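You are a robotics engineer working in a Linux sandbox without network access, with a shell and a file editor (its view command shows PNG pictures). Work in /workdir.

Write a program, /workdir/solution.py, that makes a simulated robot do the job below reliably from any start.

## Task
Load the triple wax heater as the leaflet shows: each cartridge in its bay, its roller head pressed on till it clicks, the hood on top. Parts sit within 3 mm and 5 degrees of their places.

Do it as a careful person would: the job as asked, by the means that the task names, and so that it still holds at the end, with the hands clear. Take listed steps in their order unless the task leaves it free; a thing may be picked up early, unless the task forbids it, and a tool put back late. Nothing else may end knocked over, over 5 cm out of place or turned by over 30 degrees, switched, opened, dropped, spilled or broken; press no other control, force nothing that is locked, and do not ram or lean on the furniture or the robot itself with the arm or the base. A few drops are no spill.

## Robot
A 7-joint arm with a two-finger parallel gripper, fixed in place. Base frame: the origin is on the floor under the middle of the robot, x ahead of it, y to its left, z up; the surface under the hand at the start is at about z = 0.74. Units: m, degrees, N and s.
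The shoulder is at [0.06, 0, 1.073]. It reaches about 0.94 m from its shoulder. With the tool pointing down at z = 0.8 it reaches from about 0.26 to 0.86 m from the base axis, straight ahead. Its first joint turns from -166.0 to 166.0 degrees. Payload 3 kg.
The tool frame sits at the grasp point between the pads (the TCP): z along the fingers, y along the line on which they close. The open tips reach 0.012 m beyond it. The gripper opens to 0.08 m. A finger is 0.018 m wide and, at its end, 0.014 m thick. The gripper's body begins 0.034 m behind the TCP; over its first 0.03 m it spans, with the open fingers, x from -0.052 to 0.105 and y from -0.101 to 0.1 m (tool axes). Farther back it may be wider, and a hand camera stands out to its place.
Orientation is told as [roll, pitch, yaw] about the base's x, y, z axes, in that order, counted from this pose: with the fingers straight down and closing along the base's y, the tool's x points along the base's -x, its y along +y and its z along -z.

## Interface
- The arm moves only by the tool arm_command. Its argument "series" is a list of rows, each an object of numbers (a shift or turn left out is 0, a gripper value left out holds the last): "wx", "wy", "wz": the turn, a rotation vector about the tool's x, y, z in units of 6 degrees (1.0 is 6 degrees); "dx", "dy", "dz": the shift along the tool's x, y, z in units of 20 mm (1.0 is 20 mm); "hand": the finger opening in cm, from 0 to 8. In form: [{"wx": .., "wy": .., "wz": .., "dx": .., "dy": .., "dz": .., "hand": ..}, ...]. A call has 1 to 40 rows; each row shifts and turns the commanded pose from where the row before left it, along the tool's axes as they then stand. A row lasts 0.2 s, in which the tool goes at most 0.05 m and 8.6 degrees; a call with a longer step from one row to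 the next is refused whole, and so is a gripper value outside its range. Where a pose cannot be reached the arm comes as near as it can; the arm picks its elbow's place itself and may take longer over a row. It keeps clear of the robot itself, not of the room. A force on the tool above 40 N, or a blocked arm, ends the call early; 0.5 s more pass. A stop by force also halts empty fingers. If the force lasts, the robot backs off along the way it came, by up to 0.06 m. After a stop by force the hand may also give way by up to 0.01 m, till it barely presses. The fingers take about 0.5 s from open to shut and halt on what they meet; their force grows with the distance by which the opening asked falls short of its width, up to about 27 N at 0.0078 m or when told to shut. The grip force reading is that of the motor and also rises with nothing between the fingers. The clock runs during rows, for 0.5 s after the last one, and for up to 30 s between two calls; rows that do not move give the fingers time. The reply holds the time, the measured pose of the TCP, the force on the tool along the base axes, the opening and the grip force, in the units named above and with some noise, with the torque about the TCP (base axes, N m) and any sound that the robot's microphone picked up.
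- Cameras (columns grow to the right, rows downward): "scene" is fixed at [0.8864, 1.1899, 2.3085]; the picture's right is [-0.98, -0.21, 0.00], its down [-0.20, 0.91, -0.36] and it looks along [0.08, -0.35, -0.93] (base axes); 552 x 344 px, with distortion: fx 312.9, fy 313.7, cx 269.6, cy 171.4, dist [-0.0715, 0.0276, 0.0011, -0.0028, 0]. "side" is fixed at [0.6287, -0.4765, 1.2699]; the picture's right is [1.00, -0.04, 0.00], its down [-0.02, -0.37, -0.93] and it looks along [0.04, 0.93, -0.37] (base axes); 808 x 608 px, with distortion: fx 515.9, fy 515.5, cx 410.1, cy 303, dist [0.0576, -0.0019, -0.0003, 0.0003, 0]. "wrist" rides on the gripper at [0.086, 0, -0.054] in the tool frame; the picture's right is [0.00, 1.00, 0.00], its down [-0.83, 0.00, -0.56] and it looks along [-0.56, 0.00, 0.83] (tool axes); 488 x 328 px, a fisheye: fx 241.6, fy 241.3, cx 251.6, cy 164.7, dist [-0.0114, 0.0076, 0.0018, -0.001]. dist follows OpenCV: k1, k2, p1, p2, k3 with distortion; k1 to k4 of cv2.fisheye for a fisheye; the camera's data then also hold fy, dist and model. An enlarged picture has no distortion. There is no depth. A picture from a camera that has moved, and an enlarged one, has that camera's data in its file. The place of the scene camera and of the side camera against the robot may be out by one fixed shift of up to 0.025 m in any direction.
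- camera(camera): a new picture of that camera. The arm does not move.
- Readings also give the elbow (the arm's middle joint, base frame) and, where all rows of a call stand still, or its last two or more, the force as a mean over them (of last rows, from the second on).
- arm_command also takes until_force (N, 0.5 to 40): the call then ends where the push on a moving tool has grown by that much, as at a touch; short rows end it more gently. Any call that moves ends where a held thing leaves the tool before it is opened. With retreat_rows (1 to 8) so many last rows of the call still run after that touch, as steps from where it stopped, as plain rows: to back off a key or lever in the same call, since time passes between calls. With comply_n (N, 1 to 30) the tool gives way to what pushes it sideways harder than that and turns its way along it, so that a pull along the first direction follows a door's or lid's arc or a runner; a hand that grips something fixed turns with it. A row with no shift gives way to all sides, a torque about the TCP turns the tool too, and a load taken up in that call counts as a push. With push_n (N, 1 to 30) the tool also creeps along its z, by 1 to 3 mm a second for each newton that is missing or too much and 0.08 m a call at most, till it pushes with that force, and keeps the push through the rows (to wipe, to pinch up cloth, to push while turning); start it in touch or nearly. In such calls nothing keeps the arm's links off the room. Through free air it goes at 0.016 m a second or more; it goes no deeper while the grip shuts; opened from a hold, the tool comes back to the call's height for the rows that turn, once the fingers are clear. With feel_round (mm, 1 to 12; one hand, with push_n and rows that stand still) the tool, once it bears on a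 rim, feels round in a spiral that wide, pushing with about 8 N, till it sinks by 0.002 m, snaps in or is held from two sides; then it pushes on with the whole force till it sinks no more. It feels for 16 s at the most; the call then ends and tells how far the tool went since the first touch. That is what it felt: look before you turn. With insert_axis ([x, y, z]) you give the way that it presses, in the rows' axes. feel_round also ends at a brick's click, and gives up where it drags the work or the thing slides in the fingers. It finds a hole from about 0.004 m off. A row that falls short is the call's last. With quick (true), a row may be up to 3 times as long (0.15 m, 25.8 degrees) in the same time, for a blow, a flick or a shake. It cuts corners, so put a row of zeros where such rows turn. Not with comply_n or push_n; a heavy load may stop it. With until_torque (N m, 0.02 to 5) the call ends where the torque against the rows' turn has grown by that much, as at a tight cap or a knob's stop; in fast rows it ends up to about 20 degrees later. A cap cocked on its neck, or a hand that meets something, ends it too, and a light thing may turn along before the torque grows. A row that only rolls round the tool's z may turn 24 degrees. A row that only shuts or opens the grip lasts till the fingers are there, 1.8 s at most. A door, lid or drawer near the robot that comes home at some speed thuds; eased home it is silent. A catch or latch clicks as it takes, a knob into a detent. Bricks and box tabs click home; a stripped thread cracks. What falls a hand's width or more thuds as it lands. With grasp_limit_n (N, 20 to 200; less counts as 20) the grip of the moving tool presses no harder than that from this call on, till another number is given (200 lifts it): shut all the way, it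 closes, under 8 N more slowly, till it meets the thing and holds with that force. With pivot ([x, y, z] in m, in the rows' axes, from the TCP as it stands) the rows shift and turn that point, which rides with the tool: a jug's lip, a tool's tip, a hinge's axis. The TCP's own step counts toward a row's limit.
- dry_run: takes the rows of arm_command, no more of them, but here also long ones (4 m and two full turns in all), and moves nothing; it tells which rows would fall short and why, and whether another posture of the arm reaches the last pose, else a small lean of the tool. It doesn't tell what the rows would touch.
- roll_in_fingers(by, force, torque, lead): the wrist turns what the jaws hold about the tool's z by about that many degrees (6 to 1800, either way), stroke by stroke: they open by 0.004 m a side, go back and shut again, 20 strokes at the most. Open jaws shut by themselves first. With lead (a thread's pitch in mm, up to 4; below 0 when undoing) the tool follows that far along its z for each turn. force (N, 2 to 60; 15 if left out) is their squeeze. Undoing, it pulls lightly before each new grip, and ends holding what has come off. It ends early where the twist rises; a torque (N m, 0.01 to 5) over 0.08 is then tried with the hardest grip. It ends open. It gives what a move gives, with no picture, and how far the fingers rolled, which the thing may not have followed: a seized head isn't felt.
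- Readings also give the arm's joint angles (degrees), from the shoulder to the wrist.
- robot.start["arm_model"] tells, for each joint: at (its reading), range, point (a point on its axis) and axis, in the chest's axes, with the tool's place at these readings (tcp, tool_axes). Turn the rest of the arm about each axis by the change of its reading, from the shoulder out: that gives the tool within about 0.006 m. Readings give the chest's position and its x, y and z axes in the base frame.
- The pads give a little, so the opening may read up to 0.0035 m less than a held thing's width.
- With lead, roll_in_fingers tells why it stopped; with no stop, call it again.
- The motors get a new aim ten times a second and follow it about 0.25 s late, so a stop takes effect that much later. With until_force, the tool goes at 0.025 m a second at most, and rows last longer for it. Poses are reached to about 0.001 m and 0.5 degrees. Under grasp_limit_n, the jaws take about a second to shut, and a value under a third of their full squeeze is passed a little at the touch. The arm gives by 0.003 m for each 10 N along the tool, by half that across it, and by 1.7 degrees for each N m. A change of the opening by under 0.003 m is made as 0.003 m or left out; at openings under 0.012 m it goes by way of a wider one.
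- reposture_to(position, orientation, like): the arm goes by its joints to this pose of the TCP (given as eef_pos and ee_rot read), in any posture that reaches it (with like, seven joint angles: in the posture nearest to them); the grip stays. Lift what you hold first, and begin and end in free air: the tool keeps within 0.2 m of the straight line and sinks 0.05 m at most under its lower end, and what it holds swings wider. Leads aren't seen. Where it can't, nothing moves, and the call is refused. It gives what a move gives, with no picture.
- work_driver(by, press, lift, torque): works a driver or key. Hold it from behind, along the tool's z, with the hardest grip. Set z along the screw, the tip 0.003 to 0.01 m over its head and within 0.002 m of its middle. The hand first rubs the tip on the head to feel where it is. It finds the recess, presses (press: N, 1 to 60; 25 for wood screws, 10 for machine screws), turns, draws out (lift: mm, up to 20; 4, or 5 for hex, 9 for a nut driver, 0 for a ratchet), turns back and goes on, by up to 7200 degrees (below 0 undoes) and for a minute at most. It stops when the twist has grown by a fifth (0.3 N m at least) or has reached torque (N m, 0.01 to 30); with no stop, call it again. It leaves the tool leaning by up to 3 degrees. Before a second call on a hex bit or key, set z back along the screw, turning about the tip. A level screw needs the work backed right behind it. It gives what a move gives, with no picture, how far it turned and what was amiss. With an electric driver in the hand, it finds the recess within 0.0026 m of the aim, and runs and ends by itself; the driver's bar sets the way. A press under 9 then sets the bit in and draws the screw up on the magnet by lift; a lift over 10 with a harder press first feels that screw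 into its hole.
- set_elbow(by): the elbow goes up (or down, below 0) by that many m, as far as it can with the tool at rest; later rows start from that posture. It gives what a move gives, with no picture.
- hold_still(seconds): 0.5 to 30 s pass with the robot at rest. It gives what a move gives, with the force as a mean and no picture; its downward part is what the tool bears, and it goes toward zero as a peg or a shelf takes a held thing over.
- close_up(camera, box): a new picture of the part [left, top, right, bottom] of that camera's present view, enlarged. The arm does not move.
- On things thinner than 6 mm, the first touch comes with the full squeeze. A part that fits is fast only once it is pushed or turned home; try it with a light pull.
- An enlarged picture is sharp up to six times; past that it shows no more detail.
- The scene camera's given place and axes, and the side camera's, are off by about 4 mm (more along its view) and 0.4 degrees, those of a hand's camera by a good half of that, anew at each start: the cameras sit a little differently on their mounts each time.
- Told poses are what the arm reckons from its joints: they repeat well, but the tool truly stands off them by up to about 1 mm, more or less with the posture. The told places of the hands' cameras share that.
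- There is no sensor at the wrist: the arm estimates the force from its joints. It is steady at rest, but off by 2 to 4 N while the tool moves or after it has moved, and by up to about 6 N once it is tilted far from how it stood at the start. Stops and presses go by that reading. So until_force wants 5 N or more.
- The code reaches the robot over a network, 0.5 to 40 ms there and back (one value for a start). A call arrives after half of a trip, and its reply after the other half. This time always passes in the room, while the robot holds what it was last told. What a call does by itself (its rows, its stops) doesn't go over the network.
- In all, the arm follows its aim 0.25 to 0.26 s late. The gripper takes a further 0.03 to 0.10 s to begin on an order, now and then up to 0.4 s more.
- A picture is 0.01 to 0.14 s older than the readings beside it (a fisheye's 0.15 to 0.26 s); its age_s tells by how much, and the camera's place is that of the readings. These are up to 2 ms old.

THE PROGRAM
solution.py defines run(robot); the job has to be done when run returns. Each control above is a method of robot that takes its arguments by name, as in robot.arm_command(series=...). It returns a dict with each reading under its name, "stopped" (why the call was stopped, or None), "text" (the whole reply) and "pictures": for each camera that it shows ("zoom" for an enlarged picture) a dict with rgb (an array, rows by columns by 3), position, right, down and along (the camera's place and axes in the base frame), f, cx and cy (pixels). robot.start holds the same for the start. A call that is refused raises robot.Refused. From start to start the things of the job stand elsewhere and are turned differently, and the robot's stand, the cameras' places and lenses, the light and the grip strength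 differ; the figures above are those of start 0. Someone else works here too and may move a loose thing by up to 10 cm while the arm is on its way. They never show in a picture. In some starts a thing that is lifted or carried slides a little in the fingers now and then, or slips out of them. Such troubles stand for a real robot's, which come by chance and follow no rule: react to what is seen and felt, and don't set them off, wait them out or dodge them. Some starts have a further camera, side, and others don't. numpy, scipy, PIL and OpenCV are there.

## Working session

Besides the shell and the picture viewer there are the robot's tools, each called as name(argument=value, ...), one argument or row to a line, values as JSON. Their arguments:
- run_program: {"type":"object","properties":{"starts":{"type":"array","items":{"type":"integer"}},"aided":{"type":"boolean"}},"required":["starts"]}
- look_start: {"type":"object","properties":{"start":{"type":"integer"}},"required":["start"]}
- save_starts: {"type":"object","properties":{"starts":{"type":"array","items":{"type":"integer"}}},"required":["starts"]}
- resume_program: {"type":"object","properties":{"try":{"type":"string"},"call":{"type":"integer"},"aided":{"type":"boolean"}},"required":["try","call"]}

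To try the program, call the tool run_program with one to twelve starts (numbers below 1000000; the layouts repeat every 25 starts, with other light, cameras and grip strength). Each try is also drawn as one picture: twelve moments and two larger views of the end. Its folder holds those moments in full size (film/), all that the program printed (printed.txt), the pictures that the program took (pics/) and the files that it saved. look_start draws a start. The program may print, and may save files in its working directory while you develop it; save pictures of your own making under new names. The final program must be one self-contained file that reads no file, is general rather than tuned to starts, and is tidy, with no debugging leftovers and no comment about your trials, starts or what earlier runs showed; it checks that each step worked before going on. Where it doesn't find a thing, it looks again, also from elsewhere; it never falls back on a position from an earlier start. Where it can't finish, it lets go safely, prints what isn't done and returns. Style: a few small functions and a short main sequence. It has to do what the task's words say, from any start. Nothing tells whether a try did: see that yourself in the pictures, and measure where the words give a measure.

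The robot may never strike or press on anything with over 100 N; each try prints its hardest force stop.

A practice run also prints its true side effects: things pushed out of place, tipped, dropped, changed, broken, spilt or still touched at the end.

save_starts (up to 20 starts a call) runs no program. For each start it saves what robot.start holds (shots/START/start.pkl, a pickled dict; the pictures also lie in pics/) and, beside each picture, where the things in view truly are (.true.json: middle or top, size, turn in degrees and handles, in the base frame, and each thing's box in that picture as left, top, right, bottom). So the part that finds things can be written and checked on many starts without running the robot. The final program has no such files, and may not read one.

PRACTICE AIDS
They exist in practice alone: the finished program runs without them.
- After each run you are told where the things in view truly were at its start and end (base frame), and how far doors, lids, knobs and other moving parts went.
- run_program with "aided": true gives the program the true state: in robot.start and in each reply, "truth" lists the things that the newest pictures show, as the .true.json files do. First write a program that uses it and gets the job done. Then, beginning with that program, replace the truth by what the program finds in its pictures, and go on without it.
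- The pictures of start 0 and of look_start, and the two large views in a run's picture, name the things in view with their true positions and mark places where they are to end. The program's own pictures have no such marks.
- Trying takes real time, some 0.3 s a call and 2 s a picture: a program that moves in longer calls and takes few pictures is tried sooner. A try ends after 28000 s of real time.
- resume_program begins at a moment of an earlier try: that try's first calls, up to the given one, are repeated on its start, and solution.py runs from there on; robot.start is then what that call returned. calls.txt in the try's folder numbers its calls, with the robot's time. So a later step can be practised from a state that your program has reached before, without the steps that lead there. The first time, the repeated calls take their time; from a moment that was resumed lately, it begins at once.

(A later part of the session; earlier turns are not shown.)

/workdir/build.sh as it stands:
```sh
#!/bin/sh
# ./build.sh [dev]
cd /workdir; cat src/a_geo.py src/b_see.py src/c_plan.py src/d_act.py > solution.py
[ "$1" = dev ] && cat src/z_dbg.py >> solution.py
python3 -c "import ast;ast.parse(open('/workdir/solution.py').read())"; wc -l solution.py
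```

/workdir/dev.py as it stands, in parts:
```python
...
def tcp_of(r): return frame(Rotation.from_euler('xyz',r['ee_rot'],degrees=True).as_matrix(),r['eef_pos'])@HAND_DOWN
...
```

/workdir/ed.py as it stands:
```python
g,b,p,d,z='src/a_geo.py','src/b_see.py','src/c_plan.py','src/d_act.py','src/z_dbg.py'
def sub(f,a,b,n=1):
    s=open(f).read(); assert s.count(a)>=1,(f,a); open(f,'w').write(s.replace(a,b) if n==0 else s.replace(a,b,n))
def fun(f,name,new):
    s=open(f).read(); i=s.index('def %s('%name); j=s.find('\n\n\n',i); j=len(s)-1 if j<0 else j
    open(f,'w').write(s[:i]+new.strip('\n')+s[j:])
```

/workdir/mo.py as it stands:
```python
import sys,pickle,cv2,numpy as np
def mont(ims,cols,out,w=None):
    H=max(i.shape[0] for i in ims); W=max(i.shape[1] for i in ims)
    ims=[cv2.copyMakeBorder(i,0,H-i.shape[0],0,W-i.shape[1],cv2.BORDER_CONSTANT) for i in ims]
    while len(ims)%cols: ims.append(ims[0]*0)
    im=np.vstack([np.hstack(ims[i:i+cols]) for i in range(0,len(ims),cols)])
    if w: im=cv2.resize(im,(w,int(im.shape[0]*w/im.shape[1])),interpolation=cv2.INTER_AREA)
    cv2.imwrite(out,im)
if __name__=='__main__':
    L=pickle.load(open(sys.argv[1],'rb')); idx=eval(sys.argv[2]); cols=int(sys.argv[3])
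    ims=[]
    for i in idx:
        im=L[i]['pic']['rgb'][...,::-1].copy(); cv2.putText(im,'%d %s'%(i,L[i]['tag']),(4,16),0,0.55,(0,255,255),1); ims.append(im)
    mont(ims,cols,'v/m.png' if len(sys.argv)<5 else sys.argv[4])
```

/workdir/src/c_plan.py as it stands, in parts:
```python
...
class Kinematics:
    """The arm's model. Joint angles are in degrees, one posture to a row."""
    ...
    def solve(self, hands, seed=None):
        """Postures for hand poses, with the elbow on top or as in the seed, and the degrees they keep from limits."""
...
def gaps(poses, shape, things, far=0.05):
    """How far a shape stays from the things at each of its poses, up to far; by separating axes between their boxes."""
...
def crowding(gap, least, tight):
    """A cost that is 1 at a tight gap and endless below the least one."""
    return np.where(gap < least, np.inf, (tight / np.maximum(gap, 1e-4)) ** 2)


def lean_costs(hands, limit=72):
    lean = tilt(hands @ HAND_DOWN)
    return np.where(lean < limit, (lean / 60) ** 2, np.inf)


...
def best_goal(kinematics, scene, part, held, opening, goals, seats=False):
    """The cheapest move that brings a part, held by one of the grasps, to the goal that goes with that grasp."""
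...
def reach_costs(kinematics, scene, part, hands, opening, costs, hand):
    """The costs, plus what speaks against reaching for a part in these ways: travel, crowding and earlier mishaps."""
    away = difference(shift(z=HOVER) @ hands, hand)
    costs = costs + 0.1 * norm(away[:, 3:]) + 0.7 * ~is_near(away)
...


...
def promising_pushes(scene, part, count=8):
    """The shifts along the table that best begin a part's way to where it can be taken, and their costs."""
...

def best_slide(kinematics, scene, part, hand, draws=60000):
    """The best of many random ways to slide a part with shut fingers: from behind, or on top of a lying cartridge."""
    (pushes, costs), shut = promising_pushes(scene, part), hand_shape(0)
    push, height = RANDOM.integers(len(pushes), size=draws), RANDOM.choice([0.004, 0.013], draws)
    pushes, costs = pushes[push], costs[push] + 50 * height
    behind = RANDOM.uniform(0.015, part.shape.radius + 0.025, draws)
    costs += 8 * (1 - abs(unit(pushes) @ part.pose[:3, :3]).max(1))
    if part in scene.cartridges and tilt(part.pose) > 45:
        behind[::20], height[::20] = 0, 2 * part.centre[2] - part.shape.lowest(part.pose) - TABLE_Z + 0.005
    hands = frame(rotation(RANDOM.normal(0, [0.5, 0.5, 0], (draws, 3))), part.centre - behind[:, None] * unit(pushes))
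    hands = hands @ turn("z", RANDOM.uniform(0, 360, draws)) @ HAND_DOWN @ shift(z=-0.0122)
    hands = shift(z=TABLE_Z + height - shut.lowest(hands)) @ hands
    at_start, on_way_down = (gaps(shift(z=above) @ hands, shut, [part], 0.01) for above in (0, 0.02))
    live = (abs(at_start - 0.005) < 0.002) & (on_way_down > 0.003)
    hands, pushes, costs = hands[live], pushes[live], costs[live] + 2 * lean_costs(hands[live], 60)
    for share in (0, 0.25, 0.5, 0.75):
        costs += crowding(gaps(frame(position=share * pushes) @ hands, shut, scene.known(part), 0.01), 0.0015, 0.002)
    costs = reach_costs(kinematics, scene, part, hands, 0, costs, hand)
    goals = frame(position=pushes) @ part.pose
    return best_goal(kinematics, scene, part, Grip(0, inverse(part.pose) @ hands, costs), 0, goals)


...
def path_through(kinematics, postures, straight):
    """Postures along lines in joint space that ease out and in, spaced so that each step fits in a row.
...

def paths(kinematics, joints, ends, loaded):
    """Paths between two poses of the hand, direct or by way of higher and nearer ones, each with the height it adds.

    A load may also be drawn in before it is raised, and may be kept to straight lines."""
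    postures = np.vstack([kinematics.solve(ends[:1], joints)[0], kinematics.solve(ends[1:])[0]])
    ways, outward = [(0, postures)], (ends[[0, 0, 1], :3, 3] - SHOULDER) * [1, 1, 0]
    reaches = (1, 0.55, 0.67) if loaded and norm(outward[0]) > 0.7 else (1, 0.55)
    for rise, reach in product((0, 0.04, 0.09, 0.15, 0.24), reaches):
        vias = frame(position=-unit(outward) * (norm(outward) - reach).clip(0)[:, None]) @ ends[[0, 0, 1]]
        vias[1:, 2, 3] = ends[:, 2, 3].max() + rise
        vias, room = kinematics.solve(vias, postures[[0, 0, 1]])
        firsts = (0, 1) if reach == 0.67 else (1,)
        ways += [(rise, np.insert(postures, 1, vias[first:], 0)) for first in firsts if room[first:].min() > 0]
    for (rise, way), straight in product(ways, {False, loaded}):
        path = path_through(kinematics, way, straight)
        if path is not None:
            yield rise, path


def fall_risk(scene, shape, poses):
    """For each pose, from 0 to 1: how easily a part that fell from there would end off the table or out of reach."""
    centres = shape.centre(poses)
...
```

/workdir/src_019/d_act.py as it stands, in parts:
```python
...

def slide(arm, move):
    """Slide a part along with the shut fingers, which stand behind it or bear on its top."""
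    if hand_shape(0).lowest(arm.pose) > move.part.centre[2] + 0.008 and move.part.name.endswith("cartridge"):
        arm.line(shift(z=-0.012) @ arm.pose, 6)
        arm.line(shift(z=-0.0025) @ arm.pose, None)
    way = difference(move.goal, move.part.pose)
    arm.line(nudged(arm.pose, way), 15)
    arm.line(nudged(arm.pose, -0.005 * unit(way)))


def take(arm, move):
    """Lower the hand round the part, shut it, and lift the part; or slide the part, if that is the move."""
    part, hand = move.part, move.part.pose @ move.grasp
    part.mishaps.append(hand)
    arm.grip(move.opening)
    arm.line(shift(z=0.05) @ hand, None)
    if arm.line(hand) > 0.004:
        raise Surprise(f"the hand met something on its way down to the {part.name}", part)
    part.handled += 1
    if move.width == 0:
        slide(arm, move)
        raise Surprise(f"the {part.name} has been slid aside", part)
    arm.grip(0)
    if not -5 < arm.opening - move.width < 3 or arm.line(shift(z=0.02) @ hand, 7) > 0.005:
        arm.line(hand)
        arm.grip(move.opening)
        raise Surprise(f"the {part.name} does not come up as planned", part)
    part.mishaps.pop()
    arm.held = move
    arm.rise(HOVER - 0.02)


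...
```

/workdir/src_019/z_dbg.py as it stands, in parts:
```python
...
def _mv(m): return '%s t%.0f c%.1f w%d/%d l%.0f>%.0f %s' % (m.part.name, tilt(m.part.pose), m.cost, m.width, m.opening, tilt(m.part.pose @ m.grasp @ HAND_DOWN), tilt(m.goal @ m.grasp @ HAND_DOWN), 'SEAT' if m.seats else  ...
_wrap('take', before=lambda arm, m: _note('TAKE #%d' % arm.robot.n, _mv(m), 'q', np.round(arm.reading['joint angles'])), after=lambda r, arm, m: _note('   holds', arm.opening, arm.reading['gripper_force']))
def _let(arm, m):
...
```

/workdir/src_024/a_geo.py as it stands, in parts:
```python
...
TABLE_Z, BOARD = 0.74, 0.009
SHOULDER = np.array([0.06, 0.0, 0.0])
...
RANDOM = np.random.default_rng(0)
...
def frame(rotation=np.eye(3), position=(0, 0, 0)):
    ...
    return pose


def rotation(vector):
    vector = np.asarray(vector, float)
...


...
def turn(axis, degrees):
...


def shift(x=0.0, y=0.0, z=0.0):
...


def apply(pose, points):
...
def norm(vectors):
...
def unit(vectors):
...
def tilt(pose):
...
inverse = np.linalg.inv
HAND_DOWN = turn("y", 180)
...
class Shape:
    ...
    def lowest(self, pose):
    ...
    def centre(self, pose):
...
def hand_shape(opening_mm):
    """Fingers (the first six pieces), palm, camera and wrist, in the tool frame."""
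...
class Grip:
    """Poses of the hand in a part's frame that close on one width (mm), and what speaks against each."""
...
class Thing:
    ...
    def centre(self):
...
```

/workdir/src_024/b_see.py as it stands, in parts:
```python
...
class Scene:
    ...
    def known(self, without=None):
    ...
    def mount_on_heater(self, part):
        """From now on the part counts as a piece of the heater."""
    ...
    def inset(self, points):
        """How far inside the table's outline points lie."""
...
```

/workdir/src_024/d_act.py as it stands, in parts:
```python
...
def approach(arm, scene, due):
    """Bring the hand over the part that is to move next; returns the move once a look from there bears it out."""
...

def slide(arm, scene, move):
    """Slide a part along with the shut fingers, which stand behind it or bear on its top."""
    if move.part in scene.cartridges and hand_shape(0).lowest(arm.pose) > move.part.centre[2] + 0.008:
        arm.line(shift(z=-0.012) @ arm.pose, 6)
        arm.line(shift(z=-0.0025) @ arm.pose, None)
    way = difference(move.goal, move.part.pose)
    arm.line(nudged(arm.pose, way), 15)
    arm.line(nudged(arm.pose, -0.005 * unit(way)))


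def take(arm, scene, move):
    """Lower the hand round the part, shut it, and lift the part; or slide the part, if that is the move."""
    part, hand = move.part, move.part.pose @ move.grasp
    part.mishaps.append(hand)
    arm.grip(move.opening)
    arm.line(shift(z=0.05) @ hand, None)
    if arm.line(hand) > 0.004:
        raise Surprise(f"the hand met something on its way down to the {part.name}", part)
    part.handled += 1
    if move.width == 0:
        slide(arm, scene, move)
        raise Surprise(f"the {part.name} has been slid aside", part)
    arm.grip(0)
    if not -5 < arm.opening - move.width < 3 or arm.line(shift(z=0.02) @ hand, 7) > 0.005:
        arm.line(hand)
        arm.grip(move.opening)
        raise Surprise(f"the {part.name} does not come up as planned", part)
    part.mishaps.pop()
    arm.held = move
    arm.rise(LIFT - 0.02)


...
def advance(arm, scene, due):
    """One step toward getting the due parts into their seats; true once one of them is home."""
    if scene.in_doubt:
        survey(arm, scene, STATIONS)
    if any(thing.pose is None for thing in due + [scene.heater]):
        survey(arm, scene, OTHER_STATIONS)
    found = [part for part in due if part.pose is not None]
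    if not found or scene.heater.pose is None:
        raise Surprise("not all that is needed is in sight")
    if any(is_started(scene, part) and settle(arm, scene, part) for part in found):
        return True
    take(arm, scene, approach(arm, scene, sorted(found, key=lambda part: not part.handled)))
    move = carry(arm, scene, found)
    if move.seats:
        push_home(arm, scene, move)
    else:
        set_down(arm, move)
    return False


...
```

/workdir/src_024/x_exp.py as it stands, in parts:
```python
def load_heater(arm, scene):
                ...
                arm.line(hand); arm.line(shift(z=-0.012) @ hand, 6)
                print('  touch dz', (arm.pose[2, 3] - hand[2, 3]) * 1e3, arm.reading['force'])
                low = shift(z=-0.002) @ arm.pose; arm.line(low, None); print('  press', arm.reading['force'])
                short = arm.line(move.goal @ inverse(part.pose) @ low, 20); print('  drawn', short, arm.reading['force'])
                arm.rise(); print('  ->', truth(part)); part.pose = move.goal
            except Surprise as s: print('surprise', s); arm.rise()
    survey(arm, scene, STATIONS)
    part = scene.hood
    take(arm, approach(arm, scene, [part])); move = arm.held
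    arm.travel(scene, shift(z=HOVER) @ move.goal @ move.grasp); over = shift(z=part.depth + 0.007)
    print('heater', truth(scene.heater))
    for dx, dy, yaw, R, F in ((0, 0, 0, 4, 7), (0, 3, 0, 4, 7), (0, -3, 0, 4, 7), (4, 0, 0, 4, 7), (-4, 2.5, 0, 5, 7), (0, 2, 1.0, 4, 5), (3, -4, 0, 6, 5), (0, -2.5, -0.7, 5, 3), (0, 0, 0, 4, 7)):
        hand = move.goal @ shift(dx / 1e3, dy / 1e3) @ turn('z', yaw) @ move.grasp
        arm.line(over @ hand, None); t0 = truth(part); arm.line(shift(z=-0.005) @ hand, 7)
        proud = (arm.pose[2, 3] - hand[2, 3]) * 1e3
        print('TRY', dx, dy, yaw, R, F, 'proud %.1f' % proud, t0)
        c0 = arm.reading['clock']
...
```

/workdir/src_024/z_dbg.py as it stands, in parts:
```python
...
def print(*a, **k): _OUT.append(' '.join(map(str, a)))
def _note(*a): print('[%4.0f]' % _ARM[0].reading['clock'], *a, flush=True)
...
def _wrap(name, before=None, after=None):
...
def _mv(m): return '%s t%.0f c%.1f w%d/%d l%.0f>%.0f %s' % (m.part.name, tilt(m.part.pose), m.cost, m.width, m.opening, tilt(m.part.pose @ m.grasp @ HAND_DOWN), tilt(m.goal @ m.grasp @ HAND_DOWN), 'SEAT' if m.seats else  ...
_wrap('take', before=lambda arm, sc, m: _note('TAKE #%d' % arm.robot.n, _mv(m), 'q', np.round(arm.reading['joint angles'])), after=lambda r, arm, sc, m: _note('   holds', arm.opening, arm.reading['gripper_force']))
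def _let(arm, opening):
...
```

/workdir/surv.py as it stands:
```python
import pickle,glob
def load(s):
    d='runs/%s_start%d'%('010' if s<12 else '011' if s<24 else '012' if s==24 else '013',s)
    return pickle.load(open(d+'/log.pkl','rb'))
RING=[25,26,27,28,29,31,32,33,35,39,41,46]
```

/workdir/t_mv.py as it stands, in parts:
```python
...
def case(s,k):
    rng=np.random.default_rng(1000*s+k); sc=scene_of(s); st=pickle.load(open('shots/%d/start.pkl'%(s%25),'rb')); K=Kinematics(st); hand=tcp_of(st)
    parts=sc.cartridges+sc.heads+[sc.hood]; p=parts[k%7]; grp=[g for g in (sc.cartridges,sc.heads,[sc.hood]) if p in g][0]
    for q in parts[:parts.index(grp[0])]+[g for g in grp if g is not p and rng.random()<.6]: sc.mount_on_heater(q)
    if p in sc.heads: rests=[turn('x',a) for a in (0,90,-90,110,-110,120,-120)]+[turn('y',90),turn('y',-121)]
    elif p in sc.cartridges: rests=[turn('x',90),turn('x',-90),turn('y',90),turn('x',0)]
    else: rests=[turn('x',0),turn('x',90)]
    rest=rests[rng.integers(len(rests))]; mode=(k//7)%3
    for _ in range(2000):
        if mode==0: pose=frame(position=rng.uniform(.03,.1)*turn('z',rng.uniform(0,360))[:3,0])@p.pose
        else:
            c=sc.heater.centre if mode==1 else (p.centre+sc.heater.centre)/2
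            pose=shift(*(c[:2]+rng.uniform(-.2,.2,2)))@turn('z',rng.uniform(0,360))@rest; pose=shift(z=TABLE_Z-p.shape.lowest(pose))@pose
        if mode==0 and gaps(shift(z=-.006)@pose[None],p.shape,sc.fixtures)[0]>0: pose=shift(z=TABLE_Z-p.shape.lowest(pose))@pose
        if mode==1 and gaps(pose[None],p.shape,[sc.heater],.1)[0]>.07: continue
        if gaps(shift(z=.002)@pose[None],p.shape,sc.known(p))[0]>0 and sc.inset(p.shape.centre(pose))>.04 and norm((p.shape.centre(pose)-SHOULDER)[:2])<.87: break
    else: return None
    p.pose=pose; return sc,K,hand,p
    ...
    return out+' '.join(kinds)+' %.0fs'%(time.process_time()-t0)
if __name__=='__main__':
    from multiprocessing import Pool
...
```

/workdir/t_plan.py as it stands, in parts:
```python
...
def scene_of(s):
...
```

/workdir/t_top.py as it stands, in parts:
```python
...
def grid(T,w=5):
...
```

```bash
cd /workdir; cat > e44.py <<'E'
from ed import *
fun(p,'paths','''
def paths(kinematics, joints, ends, loaded):
    """Paths between two poses of the hand, direct or by way of higher and nearer ones, each with the height it adds.

    A load may keep to straight lines, and one that is far out may be drawn in before it is raised."""
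    postures = np.vstack([kinematics.solve(ends[:1], joints)[0], kinematics.solve(ends[1:])[0]])
    outward = (ends[:, :3, 3] - SHOULDER) * [1, 1, 0]
    ways, detours = [(0, postures)], [(1, [0, 1]), (0.55, [0, 1])]
    if loaded and norm(outward[0]) > 0.7:
        detours += [(0.67, [0, 1]), (0.67, [0, 0, 1])]
    for rise, (reach, by_ends) in product((0, 0.04, 0.09, 0.15, 0.24), detours):
        vias = (frame(position=-unit(outward) * (norm(outward) - reach).clip(0)[:, None]) @ ends)[by_ends]
        vias[-2:, 2, 3] = ends[:, 2, 3].max() + rise
        vias, room = kinematics.solve(vias, postures[by_ends])
        if room.min() > 0:
            ways.append((rise, np.insert(postures, 1, vias, 0)))
    for (rise, way), straight in product(ways, {False, loaded}):
        path = path_through(kinematics, way, straight)
        if path is not None:
            yield rise, path
''')
fun(p,'best_slide','''
def fingertip_places(scene, part, pushes):
    """For each push a random place of the fingertips, and its cost: behind the part, or on top if it lies flat."""
    count, (body, halves) = len(pushes), part.shape.pieces[0].box
    places = part.centre - RANDOM.uniform(0.015, part.shape.radius + 0.025, (count, 1)) * unit(pushes)
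    places[:, 2] = TABLE_Z + RANDOM.choice([0.004, 0.013], count)
    costs = 50 * (places[:, 2] - TABLE_Z) + 8 * (1 - abs(unit(pushes) @ part.pose[:3, :3]).max(1))
    if part not in scene.heads and tilt(part.pose) > 45:
        top = abs(part.pose[2, :3]).argmax()
        spots = RANDOM.uniform(-1, 1, (count // 10, 3)) * (halves - 0.01)
        costs[:len(spots)] = 1 + 20 * norm(spots)
        spots[:, top] = np.sign(part.pose[2, top]) * (halves[top] + 0.005)
        places[:len(spots)] = apply(part.pose @ body, spots)
    return places, costs


def best_slide(kinematics, scene, part, hand, draws=60000):
    """The best of many random ways to slide a part with shut fingers."""
    (pushes, push_costs), shut = promising_pushes(scene, part), hand_shape(0)
    push = RANDOM.integers(len(pushes), size=draws)
    places, costs = fingertip_places(scene, part, pushes[push])
    hands = frame(rotation(RANDOM.normal(0, [0.5, 0.5, 0], (draws, 3))), places)
    hands = hands @ turn("z", RANDOM.uniform(0, 360, draws)) @ HAND_DOWN @ shift(z=-0.0122)
    hands = shift(z=places[:, 2] - shut.lowest(hands)) @ hands
    at_start, on_way_down = (gaps(shift(z=above) @ hands, shut, [part], 0.01) for above in (0, 0.02))
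    live = (abs(at_start - 0.005) < 0.002) & (on_way_down > 0.003)
    hands, pushes, costs = hands[live], pushes[push[live]], (costs + push_costs[push] + 2 * lean_costs(hands, 60))[live]
    for share in (0, 0.25, 0.5, 0.75):
        costs += crowding(gaps(frame(position=share * pushes) @ hands, shut, scene.known(part), 0.01), 0.0015, 0.002)
    costs = reach_costs(kinematics, scene, part, hands, 0, costs, hand)
    goals = frame(position=pushes) @ part.pose
    return best_goal(kinematics, scene, part, Grip(0, inverse(part.pose) @ hands, costs), 0, goals)
''')
sub(d,'if move.part in scene.cartridges and hand_shape(0).lowest(arm.pose) > move.part.centre[2] + 0.008:','if hand_shape(0).lowest(arm.pose) > move.part.centre[2] + 0.008:')
sub(d,'def slide(arm, scene, move):','def slide(arm, move):')
sub(d,'slide(arm, scene, move)','slide(arm, move)')
sub(d,'def take(arm, scene, move):','def take(arm, move):')
sub(d,'take(arm, scene, approach(','take(arm, approach(')
sub(z,"_wrap('take', before=lambda arm, sc, m:","_wrap('take', before=lambda arm, m:")
sub(z,"after=lambda r, arm, sc, m: _note('   holds'","after=lambda r, arm, m: _note('   holds'")
E
python3 e44.py; ./build.sh; awk 'length($0)>120{print FILENAME":"FNR":"$0}' src/[a-d]*.py; sed -n 40,60p t_mv.py
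cat > t33.py <<'E'
# far lying parts: which can the planner bring home?
import t_mv
from t_mv import *
def case(s,k):
    rng=np.random.default_rng(1000*s+k); sc=scene_of(s); st=pickle.load(open('shots/%d/start.pkl'%(s%25),'rb')); K=Kinematics(st); hand=tcp_of(st)
    parts=sc.cartridges+sc.heads+[sc.hood]; p=[sc.hood,sc.cartridges[2]][k%2]
    for q in parts[:parts.index(p)]: sc.mount_on_heater(q)
    for _ in range(3000):
        pose=shift(*(p.centre[:2]+rng.uniform(-.15,.15,2)))@turn('z',rng.uniform(0,360))@turn('x',90); pose=shift(z=TABLE_Z-p.shape.lowest(pose))@pose
        if gaps(shift(z=.002)@pose[None],p.shape,sc.known(p))[0]>0 and sc.inset(p.shape.centre(pose))>.04 and .8<norm((p.shape.centre(pose)-SHOULDER)[:2])<.93: break
    else: return None
    p.pose=pose; return sc,K,hand,p
t_mv.case=case
if __name__=='__main__':
    from multiprocessing import Pool
    for r in Pool(2).imap(t_mv.trial,[(s,k) for s in (100,103,110,111,116,120,123,124) for k in range(4)]): print(r,flush=True)
E
time timeout 570 python3 t33.py
```

```text
1695 solution.py
    for r in R:
        if 'NONE' in r or 'LOOP' in r or len(sys.argv)>2: print(r)
    print(len(R),'nudge',sum('nudge' in r for r in R),'drag',sum('drag' in r for r in R),'bad',[eval(r.split()[1]) for r in R if r[:4] in('NONE','LOOP')])
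(100,0) hood t90 r0.82:up seat 4s
(100,1) aloe cartridge t90 r0.87:up seat 4s
(100,2) hood t90 r0.90:drag nudge drag up seat 20s
(100,3) aloe cartridge t90 r0.82:up seat 4s
LOOP (103,0) hood t90 r0.86:drag drag drag drag drag nudge drag drag drag 52s
(103,1) aloe cartridge t90 r0.85:put up seat 4s
(103,2) hood t90 r0.87:drag drag put seat 13s
(103,3) aloe cartridge t90 r0.90:drag drag up seat 15s
(110,0) hood t90 r0.84:drag drag put seat 13s
(110,1) aloe cartridge t90 r0.85:put up seat 5s
(110,2) hood t90 r0.81:seat 1s
(110,3) aloe cartridge t90 r0.89:drag drag up seat 15s
(111,0) hood t90 r0.84:seat 1s
(111,1) aloe cartridge t90 r0.89:drag put up seat 10s
(111,2) hood t90 r0.93:drag drag drag put seat 19s
(111,3) aloe cartridge t90 r0.84:up seat 4s
LOOP (116,0) hood t90 r0.89:drag drag drag drag drag drag drag drag drag 50s
(116,1) aloe cartridge t90 r0.87:drag up seat 10s
(116,2) hood t90 r0.86:up seat 4s
(116,3) aloe cartridge t90 r0.84:put up seat 5s
(120,0) hood t90 r0.91:drag drag drag up seat 22s
(120,1) aloe cartridge t90 r0.90:drag drag up seat 14s
(120,2) hood t90 r0.84:seat 1s
(120,3) aloe cartridge t90 r0.91:drag drag up seat 14s
(123,0) hood t90 r0.84:drag up seat 10s
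(123,1) aloe cartridge t90 r0.80:put up seat 5s
(123,2) hood t90 r0.90:drag drag drag put up seat 22s
(123,3) aloe cartridge t90 r0.92:drag put up seat 10s
(124,0) hood t90 r0.86:drag put seat 7s
(124,1) aloe cartridge t90 r0.84:up seat 4s
(124,2) hood t90 r0.87:drag drag put seat 13s
(124,3) aloe cartridge t90 r0.90:drag put up seat 11s
real	3m26.067s
user	6m1.711s
sys	0m27.615s
```

```bash
cd /workdir; time timeout 575 python3 t_mv.py "[(s,k) for s in (100,102,105,108,111,114,117,121) for k in range(7,14)]" | tail -8
```

```text
NONE (105,10) wide head t110 r0.66:
NONE (108,10) wide head t120 r0.79:
56 nudge 4 drag 4 bad [(105, 10), (108, 10)]
real	2m29.607s
user	4m15.167s
sys	0m9.456s
```

```bash
cd /workdir; time timeout 575 python3 t_plan.py "[104,111,116,120,121,123]" | cut -c1-330; ./build.sh dev; rm -rf src_025; cp -r src src_025
```

```text
== 111 | wide t111 c25 w54 l12>23 t100 | wide t110 c17 w54 l35>57 t18 | narr t116 c26 w54 l8>11 t100 | narr t110 c17 w54 l35>57 t18 | medi t102 c25 w54 l17>10 t100 | medi t110 c17 w54 l35>57 t18 | hood t6 c5 w20 l18>24 SEAT n13 38s
== 104 | hone t90 c27 w56 l30>30 t90 | hone t90 c11 w56 l18>72 t0 | wide t110 c25 w54 l2>8 t100 | wide t110 c18 w54 l35>57 t18 | narr t106 c27 w54 l29>32 t100 | narr t110 c17 w54 l35>57 t18 | medi t85 c19 w54 l10>57 t18 n14 39s
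== 116 | hone t90 c28 w56 l18>18 t90 | hone t90 c11 w56 l27>63 t0 | rose t90 c12 w56 l18>72 t0 | narr t85 c17 w54 l31>36 t18 | hood t0 c9 w20 l0>0 t0 | wide t110 c22 w54 l26>57 t27 | medi t111 c18 w54 l36>57 t18 n14 39s
== 120 | hone t90 c16 w56 l27>63 t0 | rose t90 c26 w56 l15>15 t90 | rose t90 c11 w56 l21>69 t0 | wide t117 c20 w54 l57>36 t24 | narr t90 c25 w54 l3>13 t100 | narr t110 c18 w54 l53>36 t21 | medi t110 c26 w54 l2>8 t100 | medi t110 c17 w54 l35>57 t18 n15 41s
== 123 | hone t0 c7 w25 l18>18 SEAT | aloe t0 c9 w56 l24>24 t0 | narr t90 c25 w54 l15>5 t100 | narr t110 c17 w54 l35>57 t18 | medi t1 c4 w24 l6>6 SEAT | hood t0 c10 w20 l6>6 t0 | wide t110 c25 w54 l1>11 t100 | wide t110 c17 w54 l35>57 t18 n13 38s
== 121 | aloe t90 c12 w56 l18>72 t0 | rose t90 c-5 w0 l11>11 t90 | rose t90 c11 w56 l39>51 t0 | hone t87 c12 w56 l30>57 t0 | wide t107 c17 w54 l41>54 t15 | hood t0 c9 w20 l0>0 t0 | narr t90 c21 w54 l15>54 t21 n14 48s
1795 solution.py
real	2m6.769s
user	3m55.799s
sys	0m2.885s
```

```bash
cd /workdir; cat t_top.py | head -30; cat dev.py | head -20; cat > t34.py <<'E'
from t_mv import *
from t_top import top,grid
ims=[]
for a in eval(sys.argv[1]):
    sc,K,hand,p=case(*a); ims.append(top(sc,p,str(a)))
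    print(a,[ (lambda m:(round(m.cost,1)))(best_slide(K,sc,p,hand)) for _ in range(3)], np.round(promising_pushes(sc,p)[0][:,:2],2).tolist())
grid(ims,len(ims))
E
python3 t34.py "[(105,10),(108,10)]"
```

```text
from t_mv import *
def top(sc,p,title,extra=(),half=0.22,n=300):
    im=np.full((n,n,3),230,np.uint8); c=p.centre[:2]
    px=lambda P:np.int32((np.c_[c[1]-P[:,1],c[0]-P[:,0]]/half+1)*n/2)
    cv2.fillConvexPoly(im,px(sc.outline),(170,200,170))
    for t in sorted(sc.known()+list(extra),key=lambda t:apply(t.pose,t.shape.corners)[:,2].max()):
        for pc in t.shape.pieces:
            if pc.solid:
                P=apply(t.pose,pc.corners); P=np.vstack([P+[a*pc.radius,b*pc.radius,0] for a in(-1,1) for b in (-1,1)]); H=cv2.convexHull(px(P))
                if t.name!='hand': cv2.fillConvexPoly(im,H,PAL[pc.colour].tolist())
                cv2.polylines(im,[H],True,(0,0,255) if t is p else (0,0,0))
    cv2.arrowedLine(im,(n//2,n//2),tuple(px((c-0.08*unit(c-SHOULDER[:2]))[None])[0].tolist()),(255,0,0))
    cv2.putText(im,title,(4,14),0,0.45,(0,0,0)); return im
def grid(T,w=5):
    T=T+[T[0]*0]*(-len(T)%w); cv2.imwrite('v/a.png',np.vstack([np.hstack(T[k:k+w]) for k in range(0,len(T),w)]))
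if __name__=='__main__':
    T=[]
    for s,k in eval(sys.argv[1]):
        sc,K,hand,p=case(s,k); T.append(top(sc,p,'%d/%d %s t%.0f r%.2f'%(s,k,p.name,tilt(p.pose),norm((p.centre-SHOULDER)[:2]))))
    grid(T)
import glob,time,pickle,sys
for f in sorted(glob.glob('/workdir/src/[a-d]_*.py')): exec(compile(open(f).read(),f,'exec'))
from mo import mont
from surv import load
PAL=np.array([(140,170,140),(70,120,170),(255,255,255),(0,200,255),(170,130,255),(0,200,0),(255,100,0),(200,0,140),(120,110,160),(30,30,30),(0,0,0)],np.uint8)
def tcp_of(r): return frame(Rotation.from_euler('xyz',r['ee_rot'],degrees=True).as_matrix(),r['eef_pos'])@HAND_DOWN
def mkview(l,scene):
    v=View(l['pic'],Thing('hand',hand_shape(round(l['r']['grip_width']*1000)),tcp_of(l['r'])),scene); v.tag=l['tag']; return v
def rgb_of(v): return np.clip(cv2.cvtColor(v.lab/np.float32([1,1.5,1.5]),cv2.COLOR_Lab2BGR)*255,0,255).astype(np.uint8)
def draw(v,things,im=None):
    im=rgb_of(v) if im is None else im
    for t in things:
        if t.pose is None: continue
        P,N,ok=v.edges(t,t.pose,0.002)
        if len(P):
            for u,o in zip(v.project(P)[0],ok): cv2.circle(im,tuple(int(round(a*16)) for a in u),12 if v.wide else 22,(0,255,255) if o else (0,0,255),-1,cv2.LINE_AA,4)
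    return im
def truths(s):
    T={}
    for l in load(s):
(105, 10) [inf, inf, inf] [[-0.0, -0.03], [-0.01, -0.03], [0.0, 0.03], [0.01, 0.03], [-0.02, -0.03], [0.01, -0.03], [0.02, 0.03], [-0.01, 0.03]]
(108, 10) [inf, inf, inf] [[0.05, -0.05], [-0.02, 0.04], [-0.01, 0.05], [0.0, 0.05], [-0.04, 0.04], [0.06, -0.04], [0.01, 0.05], [0.03, 0.04]]
```

View /workdir/v/a.png

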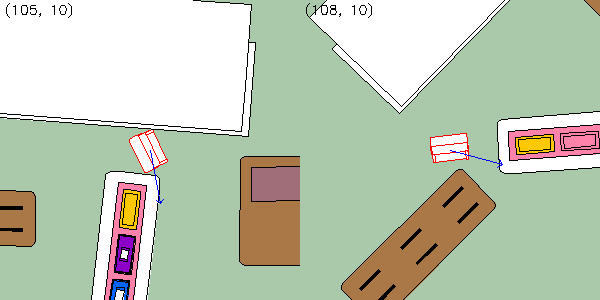

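```bash
cd /workdir; sed "s#/workdir/src/#/workdir/src_024/#" dev.py > /tmp/dev.py; mkdir -p /tmp/old; cp /tmp/dev.py t_plan.py t_mv.py mo.py surv.py /tmp/old/; PYTHONPATH=/tmp/old python3 /tmp/old/t_mv.py "[(105,10),(108,10)]" v
```

```text
Traceback (most recent call last):
  File "/tmp/old/t_mv.py", line 1, in <module>
    from t_plan import *
  File "/tmp/old/t_plan.py", line 2, in <module>
    from dev import *
  File "/tmp/old/dev.py", line 2, in <module>
    for f in sorted(glob.glob('/workdir/src_024/[a-d]_*.py')): exec(compile(open(f).read(),f,'exec'))
                                                               ~~~~^^^^^^^^^^^^^^^^^^^^^^^^^^^^^^^^^^
  File "/workdir/src_024/a_geo.py", line 12, in <module>
    import cv2
ModuleNotFoundError: No module named 'cv2'
```

run_program(
  starts=[111,110,112,113,116,120,123,124],
  aided=true,
)

```text
start 111: the program ran to its end; ended at 819 s after 430 calls; force stops 0; side effects: none; picture: runs/025_start111/film.png
truly, at the start (base frame, m): triple wax heater middle [0.466, 0.541, 0.782], turned 180.0 degrees; honey wax cartridge middle [0.308, 0.767, 0.803], turned -45.0 degrees; rose wax cartridge middle [0.387, 0.684, 0.803], turned -50.0 degrees; aloe wax cartridge middle [0.233, 0.75, 0.794], turned 115.0 degrees; clear hood middle [0.832, 0.356, 0.796], turned 149.0 degrees; wide roller head middle [0.726, 0.33, 0.76], turned 110.0 degrees; narrow roller head middle [0.546, 0.401, 0.753], turned -66.0 degrees; medium roller head middle [0.627, 0.332, 0.757], turned -168.0 degrees; cartridge board middle [0.307, 0.767, 0.752], turned -45.0 degrees
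truly, at the end (base frame, m): triple wax heater middle [0.466, 0.541, 0.782], turned 180.0 degrees; honey wax cartridge middle [0.533, 0.54, 0.809], turned 0.0 degrees; rose wax cartridge middle [0.466, 0.541, 0.809], turned 180.0 degrees; aloe wax cartridge middle [0.4, 0.541, 0.809], turned 0.0 degrees; clear hood middle [0.466, 0.541, 0.866], turned -1.0 degrees; wide roller head middle [0.533, 0.54, 0.871], turned 180.0 degrees; narrow roller head middle [0.466, 0.541, 0.87], turned -1.0 degrees; medium roller head middle [0.4, 0.541, 0.87], turned 0.0 degrees; wax heater leaflet middle [0.569, 0.767, 0.873], turned -47.0 degrees; cartridge board middle [0.307, 0.767, 0.752], turned -45.0 degrees; roller head board middle [0.704, 0.385, 0.744], turned -45.0 degrees
Looking again: the wide head is not as expected.
Looking again: the wide head slipped out of the fingers.
Looking again: the narrow head slipped out of the fingers.
The heater is loaded. real 1842 cpu 226 rss 483

start 110: the program ran to its end; ended at 1388 s after 832 calls; force stops 0; side effects: roll rose head on the floor; picture: runs/025_start110/film.png
truly, at the start (base frame, m): triple wax heater middle [0.414, 0.589, 0.782], turned 32.0 degrees; honey wax cartridge middle [0.272, 0.803, 0.803], turned -45.0 degrees; rose wax cartridge middle [0.194, 0.741, 0.752], turned -94.0 degrees; aloe wax cartridge middle [0.142, 0.83, 0.794], turned -164.0 degrees; clear hood middle [0.772, 0.365, 0.797], turned 126.0 degrees; wide roller head middle [0.667, 0.282, 0.753], turned 119.0 degrees; narrow roller head middle [0.594, 0.464, 0.761], turned -65.0 degrees; medium roller head middle [0.574, 0.375, 0.751], turned 134.0 degrees; roller head board middle [0.668, 0.421, 0.744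], turned -45.0 degrees
truly, at the end (base frame, m): triple wax heater middle [0.414, 0.589, 0.782], turned 32.0 degrees; honey wax cartridge middle [0.359, 0.554, 0.809], turned 32.0 degrees; rose wax cartridge middle [0.414, 0.59, 0.809], turned 31.0 degrees; aloe wax cartridge middle [0.471, 0.625, 0.809], turned -148.0 degrees; clear hood middle [0.772, 0.365, 0.797], turned 126.0 degrees; wide roller head middle [0.359, 0.555, 0.871], turned -149.0 degrees; narrow roller head middle [-0.309, 0.672, 0.011], turned -162.0 degrees; medium roller head middle [0.471, 0.625, 0.87], turned -148.0 degrees
Looking again: the rose cartridge is not as expected.
Looking again: the rose cartridge slipped out of the fingers.
Looking again: the rose cartridge slipped out of the fingers.
Looking again: the aloe cartridge slipped out of the fingers.
Looking again: the narrow head slipped out of the fingers.
Looking again: the narrow head slipped out of the fingers.
Looking again: the medium head slipped out of the fingers.
Looking again: not all that is needed is in sight.
Looking again: not all that is needed is in sight.
Looking again: not all that is needed is in sight.
Looking again: not all that is needed is in sight.
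Looking again: not all that is needed is in sight.
Looking again: not all that is needed is in sight.
DEV CAP; left: ['hood', 'narrow head'] real 2794 cpu 363 rss 468

start 112: the program ran to its end; ended at 559 s after 297 calls; force stops 0; side effects: none; picture: runs/025_start112/film.png
truly, at the start (base frame, m): triple wax heater middle [0.34, 0.557, 0.782], turned -31.0 degrees; honey wax cartridge middle [0.169, 0.733, 0.794], turned 170.0 degrees; rose wax cartridge middle [0.262, 0.742, 0.803], turned -45.0 degrees; aloe wax cartridge middle [0.095, 0.784, 0.794], turned -138.0 degrees; clear hood middle [0.624, 0.453, 0.797], turned -44.0 degrees; wide roller head middle [0.649, 0.322, 0.76], turned -24.0 degrees; narrow roller head middle [0.449, 0.416, 0.754], turned -110.0 degrees; medium roller head middle [0.563, 0.39, 0.766], turned -44.0 degrees; cartridge board middle [0.202, 0.803, 0.752], turned -45.0 degrees
truly, at the end (base frame, m): triple wax heater middle [0.34, 0.557, 0.782], turned -31.0 degrees; honey wax cartridge middle [0.284, 0.592, 0.809], turned 149.0 degrees; rose wax cartridge middle [0.34, 0.557, 0.809], turned -31.0 degrees; aloe wax cartridge middle [0.396, 0.522, 0.809], turned -31.0 degrees; clear hood middle [0.339, 0.557, 0.866], turned -31.0 degrees; wide roller head middle [0.284, 0.592, 0.87], turned -32.0 degrees; narrow roller head middle [0.34, 0.557, 0.871], turned 148.0 degrees; medium roller head middle [0.396, 0.522, 0.87], turned 148.0 degrees; cartridge board middle [0.202, 0.803, 0.752], turned -45.0 degrees; roller head board middle [0.596, 0.424, 0.744], turned -44.0 degrees; wax heater leaflet middle [0.643, 0.762, 0.873], turned -39.0 degrees
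The heater is loaded. real 1425 cpu 170 rss 487

start 113: the program ran to its end; ended at 590 s after 313 calls; force stops 0; side effects: none; picture: runs/025_start113/film.png
truly, at the start (base frame, m): triple wax heater middle [0.359, 0.504, 0.782], turned 133.0 degrees; honey wax cartridge middle [0.201, 0.616, 0.794], turned -144.0 degrees; rose wax cartridge middle [0.275, 0.682, 0.803], turned -44.0 degrees; aloe wax cartridge middle [0.064, 0.761, 0.794], turned -81.0 degrees; clear hood middle [0.719, 0.345, 0.794], turned -43.0 degrees; wide roller head middle [0.661, 0.187, 0.751], turned 43.0 degrees; narrow roller head middle [0.483, 0.351, 0.761], turned 47.0 degrees; medium roller head middle [0.549, 0.338, 0.76], turned -88.0 degrees; roller head board middle [0.598, 0.35, 0.744], turned -45.0 degrees
truly, at the end (base frame, m): triple wax heater middle [0.359, 0.504, 0.782], turned 133.0 degrees; honey wax cartridge middle [0.405, 0.455, 0.809], turned -47.0 degrees; rose wax cartridge middle [0.36, 0.504, 0.809], turned -47.0 degrees; aloe wax cartridge middle [0.314, 0.552, 0.809], turned -47.0 degrees; clear hood middle [0.358, 0.504, 0.866], turned -47.0 degrees; wide roller head middle [0.405, 0.455, 0.87], turned 133.0 degrees; narrow roller head middle [0.36, 0.504, 0.87], turned 133.0 degrees; medium roller head middle [0.314, 0.552, 0.87], turned 133.0 degrees; wax heater leaflet middle [0.65, 0.643, 0.873], turned -42.0 degrees; cartridge board middle [0.213, 0.742, 0.752], turned -44.0 degrees; roller head board middle [0.598, 0.35, 0.744], turned -45.0 degrees
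The heater is loaded. real 1478 cpu 187 rss 463

start 116: the program ran to its end; ended at 1307 s after 706 calls; force stops 1, the hardest at 40 N; side effects: none; picture: runs/025_start116/film.png
truly, at the start (base frame, m): triple wax heater middle [0.409, 0.611, 0.782], turned 22.0 degrees; honey wax cartridge middle [0.373, 0.713, 0.752], turned -119.0 degrees; rose wax cartridge middle [0.208, 0.709, 0.752], turned -170.0 degrees; aloe wax cartridge middle [0.124, 0.835, 0.794], turned -101.0 degrees; clear hood middle [0.661, 0.484, 0.797], turned -45.0 degrees; wide roller head middle [0.691, 0.345, 0.76], turned 72.0 degrees; narrow roller head middle [0.483, 0.47, 0.753], turned 105.0 degrees; medium roller head middle [0.576, 0.461, 0.76], turned 48.0 degrees
truly, at the end (base frame, m): triple wax heater middle [0.361, 0.526, 0.782], turned 24.0 degrees; honey wax cartridge middle [0.3, 0.499, 0.809], turned -156.0 degrees; rose wax cartridge middle [0.361, 0.527, 0.809], turned -156.0 degrees; aloe wax cartridge middle [0.421, 0.554, 0.809], turned 24.0 degrees; clear hood middle [0.22, 0.707, 0.765], turned -22.0 degrees; wide roller head middle [0.3, 0.499, 0.87], turned -156.0 degrees; narrow roller head middle [0.483, 0.47, 0.753], turned 105.0 degrees; medium roller head middle [0.421, 0.554, 0.87], turned 24.0 degrees; roller head board middle [0.633, 0.456, 0.744], turned -45.0 degrees; wax heater leaflet middle [0.589, 0.815, 0.873], turned -43.0 degrees
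Looking again: the heater has moved.
Looking again: the honey cartridge slipped out of the fingers.
Looking again: the honey cartridge slipped out of the fingers.
Looking again: the hood slipped out of the fingers.
Looking again: the wide head slipped out of the fingers.
Looking again: the narrow head has been slid aside.
Looking again: the narrow head has been slid aside.
Looking again: the narrow head has been slid aside.
Looking again: the narrow head has been slid aside.
Looking again: the narrow head has been slid aside.
Looking again: the narrow head has been slid aside.
Looking again: the narrow head has been slid aside.
Looking again: the narrow head has been slid aside.
DEV CAP; left: ['hood', 'narrow head'] real 2497 cpu 354 rss 620

start 120: the program ran to its end; ended at 1192 s after 778 calls; force stops 0; side effects: roll rose head on the floor; picture: runs/025_start120/film.png
truly, at the start (base frame, m): triple wax heater middle [0.361, 0.542, 0.782], turned 47.0 degrees; honey wax cartridge middle [0.236, 0.647, 0.752], turned -157.0 degrees; rose wax cartridge middle [0.399, 0.767, 0.752], turned 140.0 degrees; aloe wax cartridge middle [0.098, 0.79, 0.794], turned 41.0 degrees; clear hood middle [0.725, 0.353, 0.797], turned 132.0 degrees; wide roller head middle [0.642, 0.232, 0.752], turned -40.0 degrees; narrow roller head middle [0.529, 0.391, 0.761], turned 97.0 degrees; medium roller head middle [0.556, 0.315, 0.751], turned -171.0 degrees; cartridge board middle [0.237, 0.767, 0.752], turned -45.0 degrees
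truly, at the end (base frame, m): triple wax heater middle [0.361, 0.543, 0.782], turned 47.0 degrees; honey wax cartridge middle [0.317, 0.495, 0.809], turned 47.0 degrees; rose wax cartridge middle [0.361, 0.543, 0.809], turned 47.0 degrees; aloe wax cartridge middle [0.406, 0.591, 0.809], turned -132.0 degrees; clear hood middle [0.725, 0.353, 0.797], turned 132.0 degrees; wide roller head middle [0.317, 0.495, 0.871], turned -133.0 degrees; narrow roller head middle [0.046, 0.29, 0.011], turned -104.0 degrees; medium roller head middle [0.406, 0.591, 0.87], turned -133.0 degrees
Looking again: the narrow head slipped out of the fingers.
Looking again: not all that is needed is in sight.
Looking again: not all that is needed is in sight.
Looking again: not all that is needed is in sight.
Looking again: not all that is needed is in sight.
Looking again: not all that is needed is in sight.
Looking again: not all that is needed is in sight.
Looking again: not all that is needed is in sight.
Looking again: not all that is needed is in sight.
Looking again: not all that is needed is in sight.
Looking again: there is no way to take the narrow head.
Looking again: not all that is needed is in sight.
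Looking again: not all that is needed is in sight.
DEV CAP; left: ['hood', 'narrow head'] real 2413 cpu 328 rss 604

start 123: the program ran to its end; ended at 641 s after 341 calls; force stops 0; side effects: none; picture: runs/025_start123/film.png
truly, at the start (base frame, m): triple wax heater middle [0.445, 0.577, 0.782], turned -32.0 degrees; honey wax cartridge middle [0.272, 0.803, 0.803], turned -45.0 degrees; rose wax cartridge middle [0.333, 0.742, 0.803], turned -45.0 degrees; aloe wax cartridge middle [0.118, 0.845, 0.794], turned 151.0 degrees; clear hood middle [0.781, 0.358, 0.797], turned -50.0 degrees; wide roller head middle [0.709, 0.296, 0.76], turned -136.0 degrees; narrow roller head middle [0.55, 0.43, 0.761], turned -156.0 degrees; medium roller head middle [0.634, 0.387, 0.766], turned -45.0 degrees; roller head board middle [0.668, 0.421, 0.744], turned -45.0 degrees
truly, at the end (base frame, m): triple wax heater middle [0.446, 0.577, 0.782], turned -32.0 degrees; honey wax cartridge middle [0.389, 0.613, 0.809], turned -32.0 degrees; rose wax cartridge middle [0.445, 0.578, 0.809], turned -32.0 degrees; aloe wax cartridge middle [0.502, 0.542, 0.809], turned 148.0 degrees; clear hood middle [0.445, 0.577, 0.866], turned 148.0 degrees; wide roller head middle [0.389, 0.613, 0.871], turned 148.0 degrees; narrow roller head middle [0.445, 0.578, 0.87], turned 148.0 degrees; medium roller head middle [0.502, 0.542, 0.871], turned 147.0 degrees; wax heater leaflet middle [0.711, 0.692, 0.873], turned -43.0 degrees; roller head board middle [0.668, 0.421, 0.744], turned -45.0 degrees; cartridge board middle [0.272, 0.803, 0.752], turned -45.0 degrees
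The heater is loaded. real 1598 cpu 202 rss 457

start 124: the program ran to its end; ended at 641 s after 343 calls; force stops 0; side effects: none; picture: runs/025_start124/film.png
truly, at the start (base frame, m): triple wax heater middle [0.438, 0.59, 0.782], turned -173.0 degrees; honey wax cartridge middle [0.275, 0.698, 0.794], turned -39.0 degrees; rose wax cartridge middle [0.333, 0.742, 0.803], turned -45.0 degrees; aloe wax cartridge middle [0.172, 0.796, 0.794], turned -7.0 degrees; clear hood middle [0.721, 0.402, 0.797], turned 146.0 degrees; wide roller head middle [0.687, 0.3, 0.76], turned 163.0 degrees; narrow roller head middle [0.57, 0.471, 0.761], turned 9.0 degrees; medium roller head middle [0.559, 0.382, 0.755], turned 20.0 degrees
truly, at the end (base frame, m): triple wax heater middle [0.438, 0.59, 0.782], turned -173.0 degrees; honey wax cartridge middle [0.504, 0.598, 0.809], turned -173.0 degrees; rose wax cartridge middle [0.438, 0.59, 0.809], turned -173.0 degrees; aloe wax cartridge middle [0.372, 0.582, 0.809], turned -173.0 degrees; clear hood middle [0.437, 0.591, 0.866], turned 7.0 degrees; wide roller head middle [0.504, 0.598, 0.87], turned -173.0 degrees; narrow roller head middle [0.438, 0.59, 0.87], turned 7.0 degrees; medium roller head middle [0.372, 0.582, 0.871], turned 7.0 degrees; wax heater leaflet middle [0.727, 0.748, 0.873], turned -54.0 degrees; cartridge board middle [0.272, 0.803, 0.752], turned -45.0 degrees; roller head board middle [0.668, 0.421, 0.744], turned -45.0 degrees
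The heater is loaded. real 1549 cpu 188 rss 475
```

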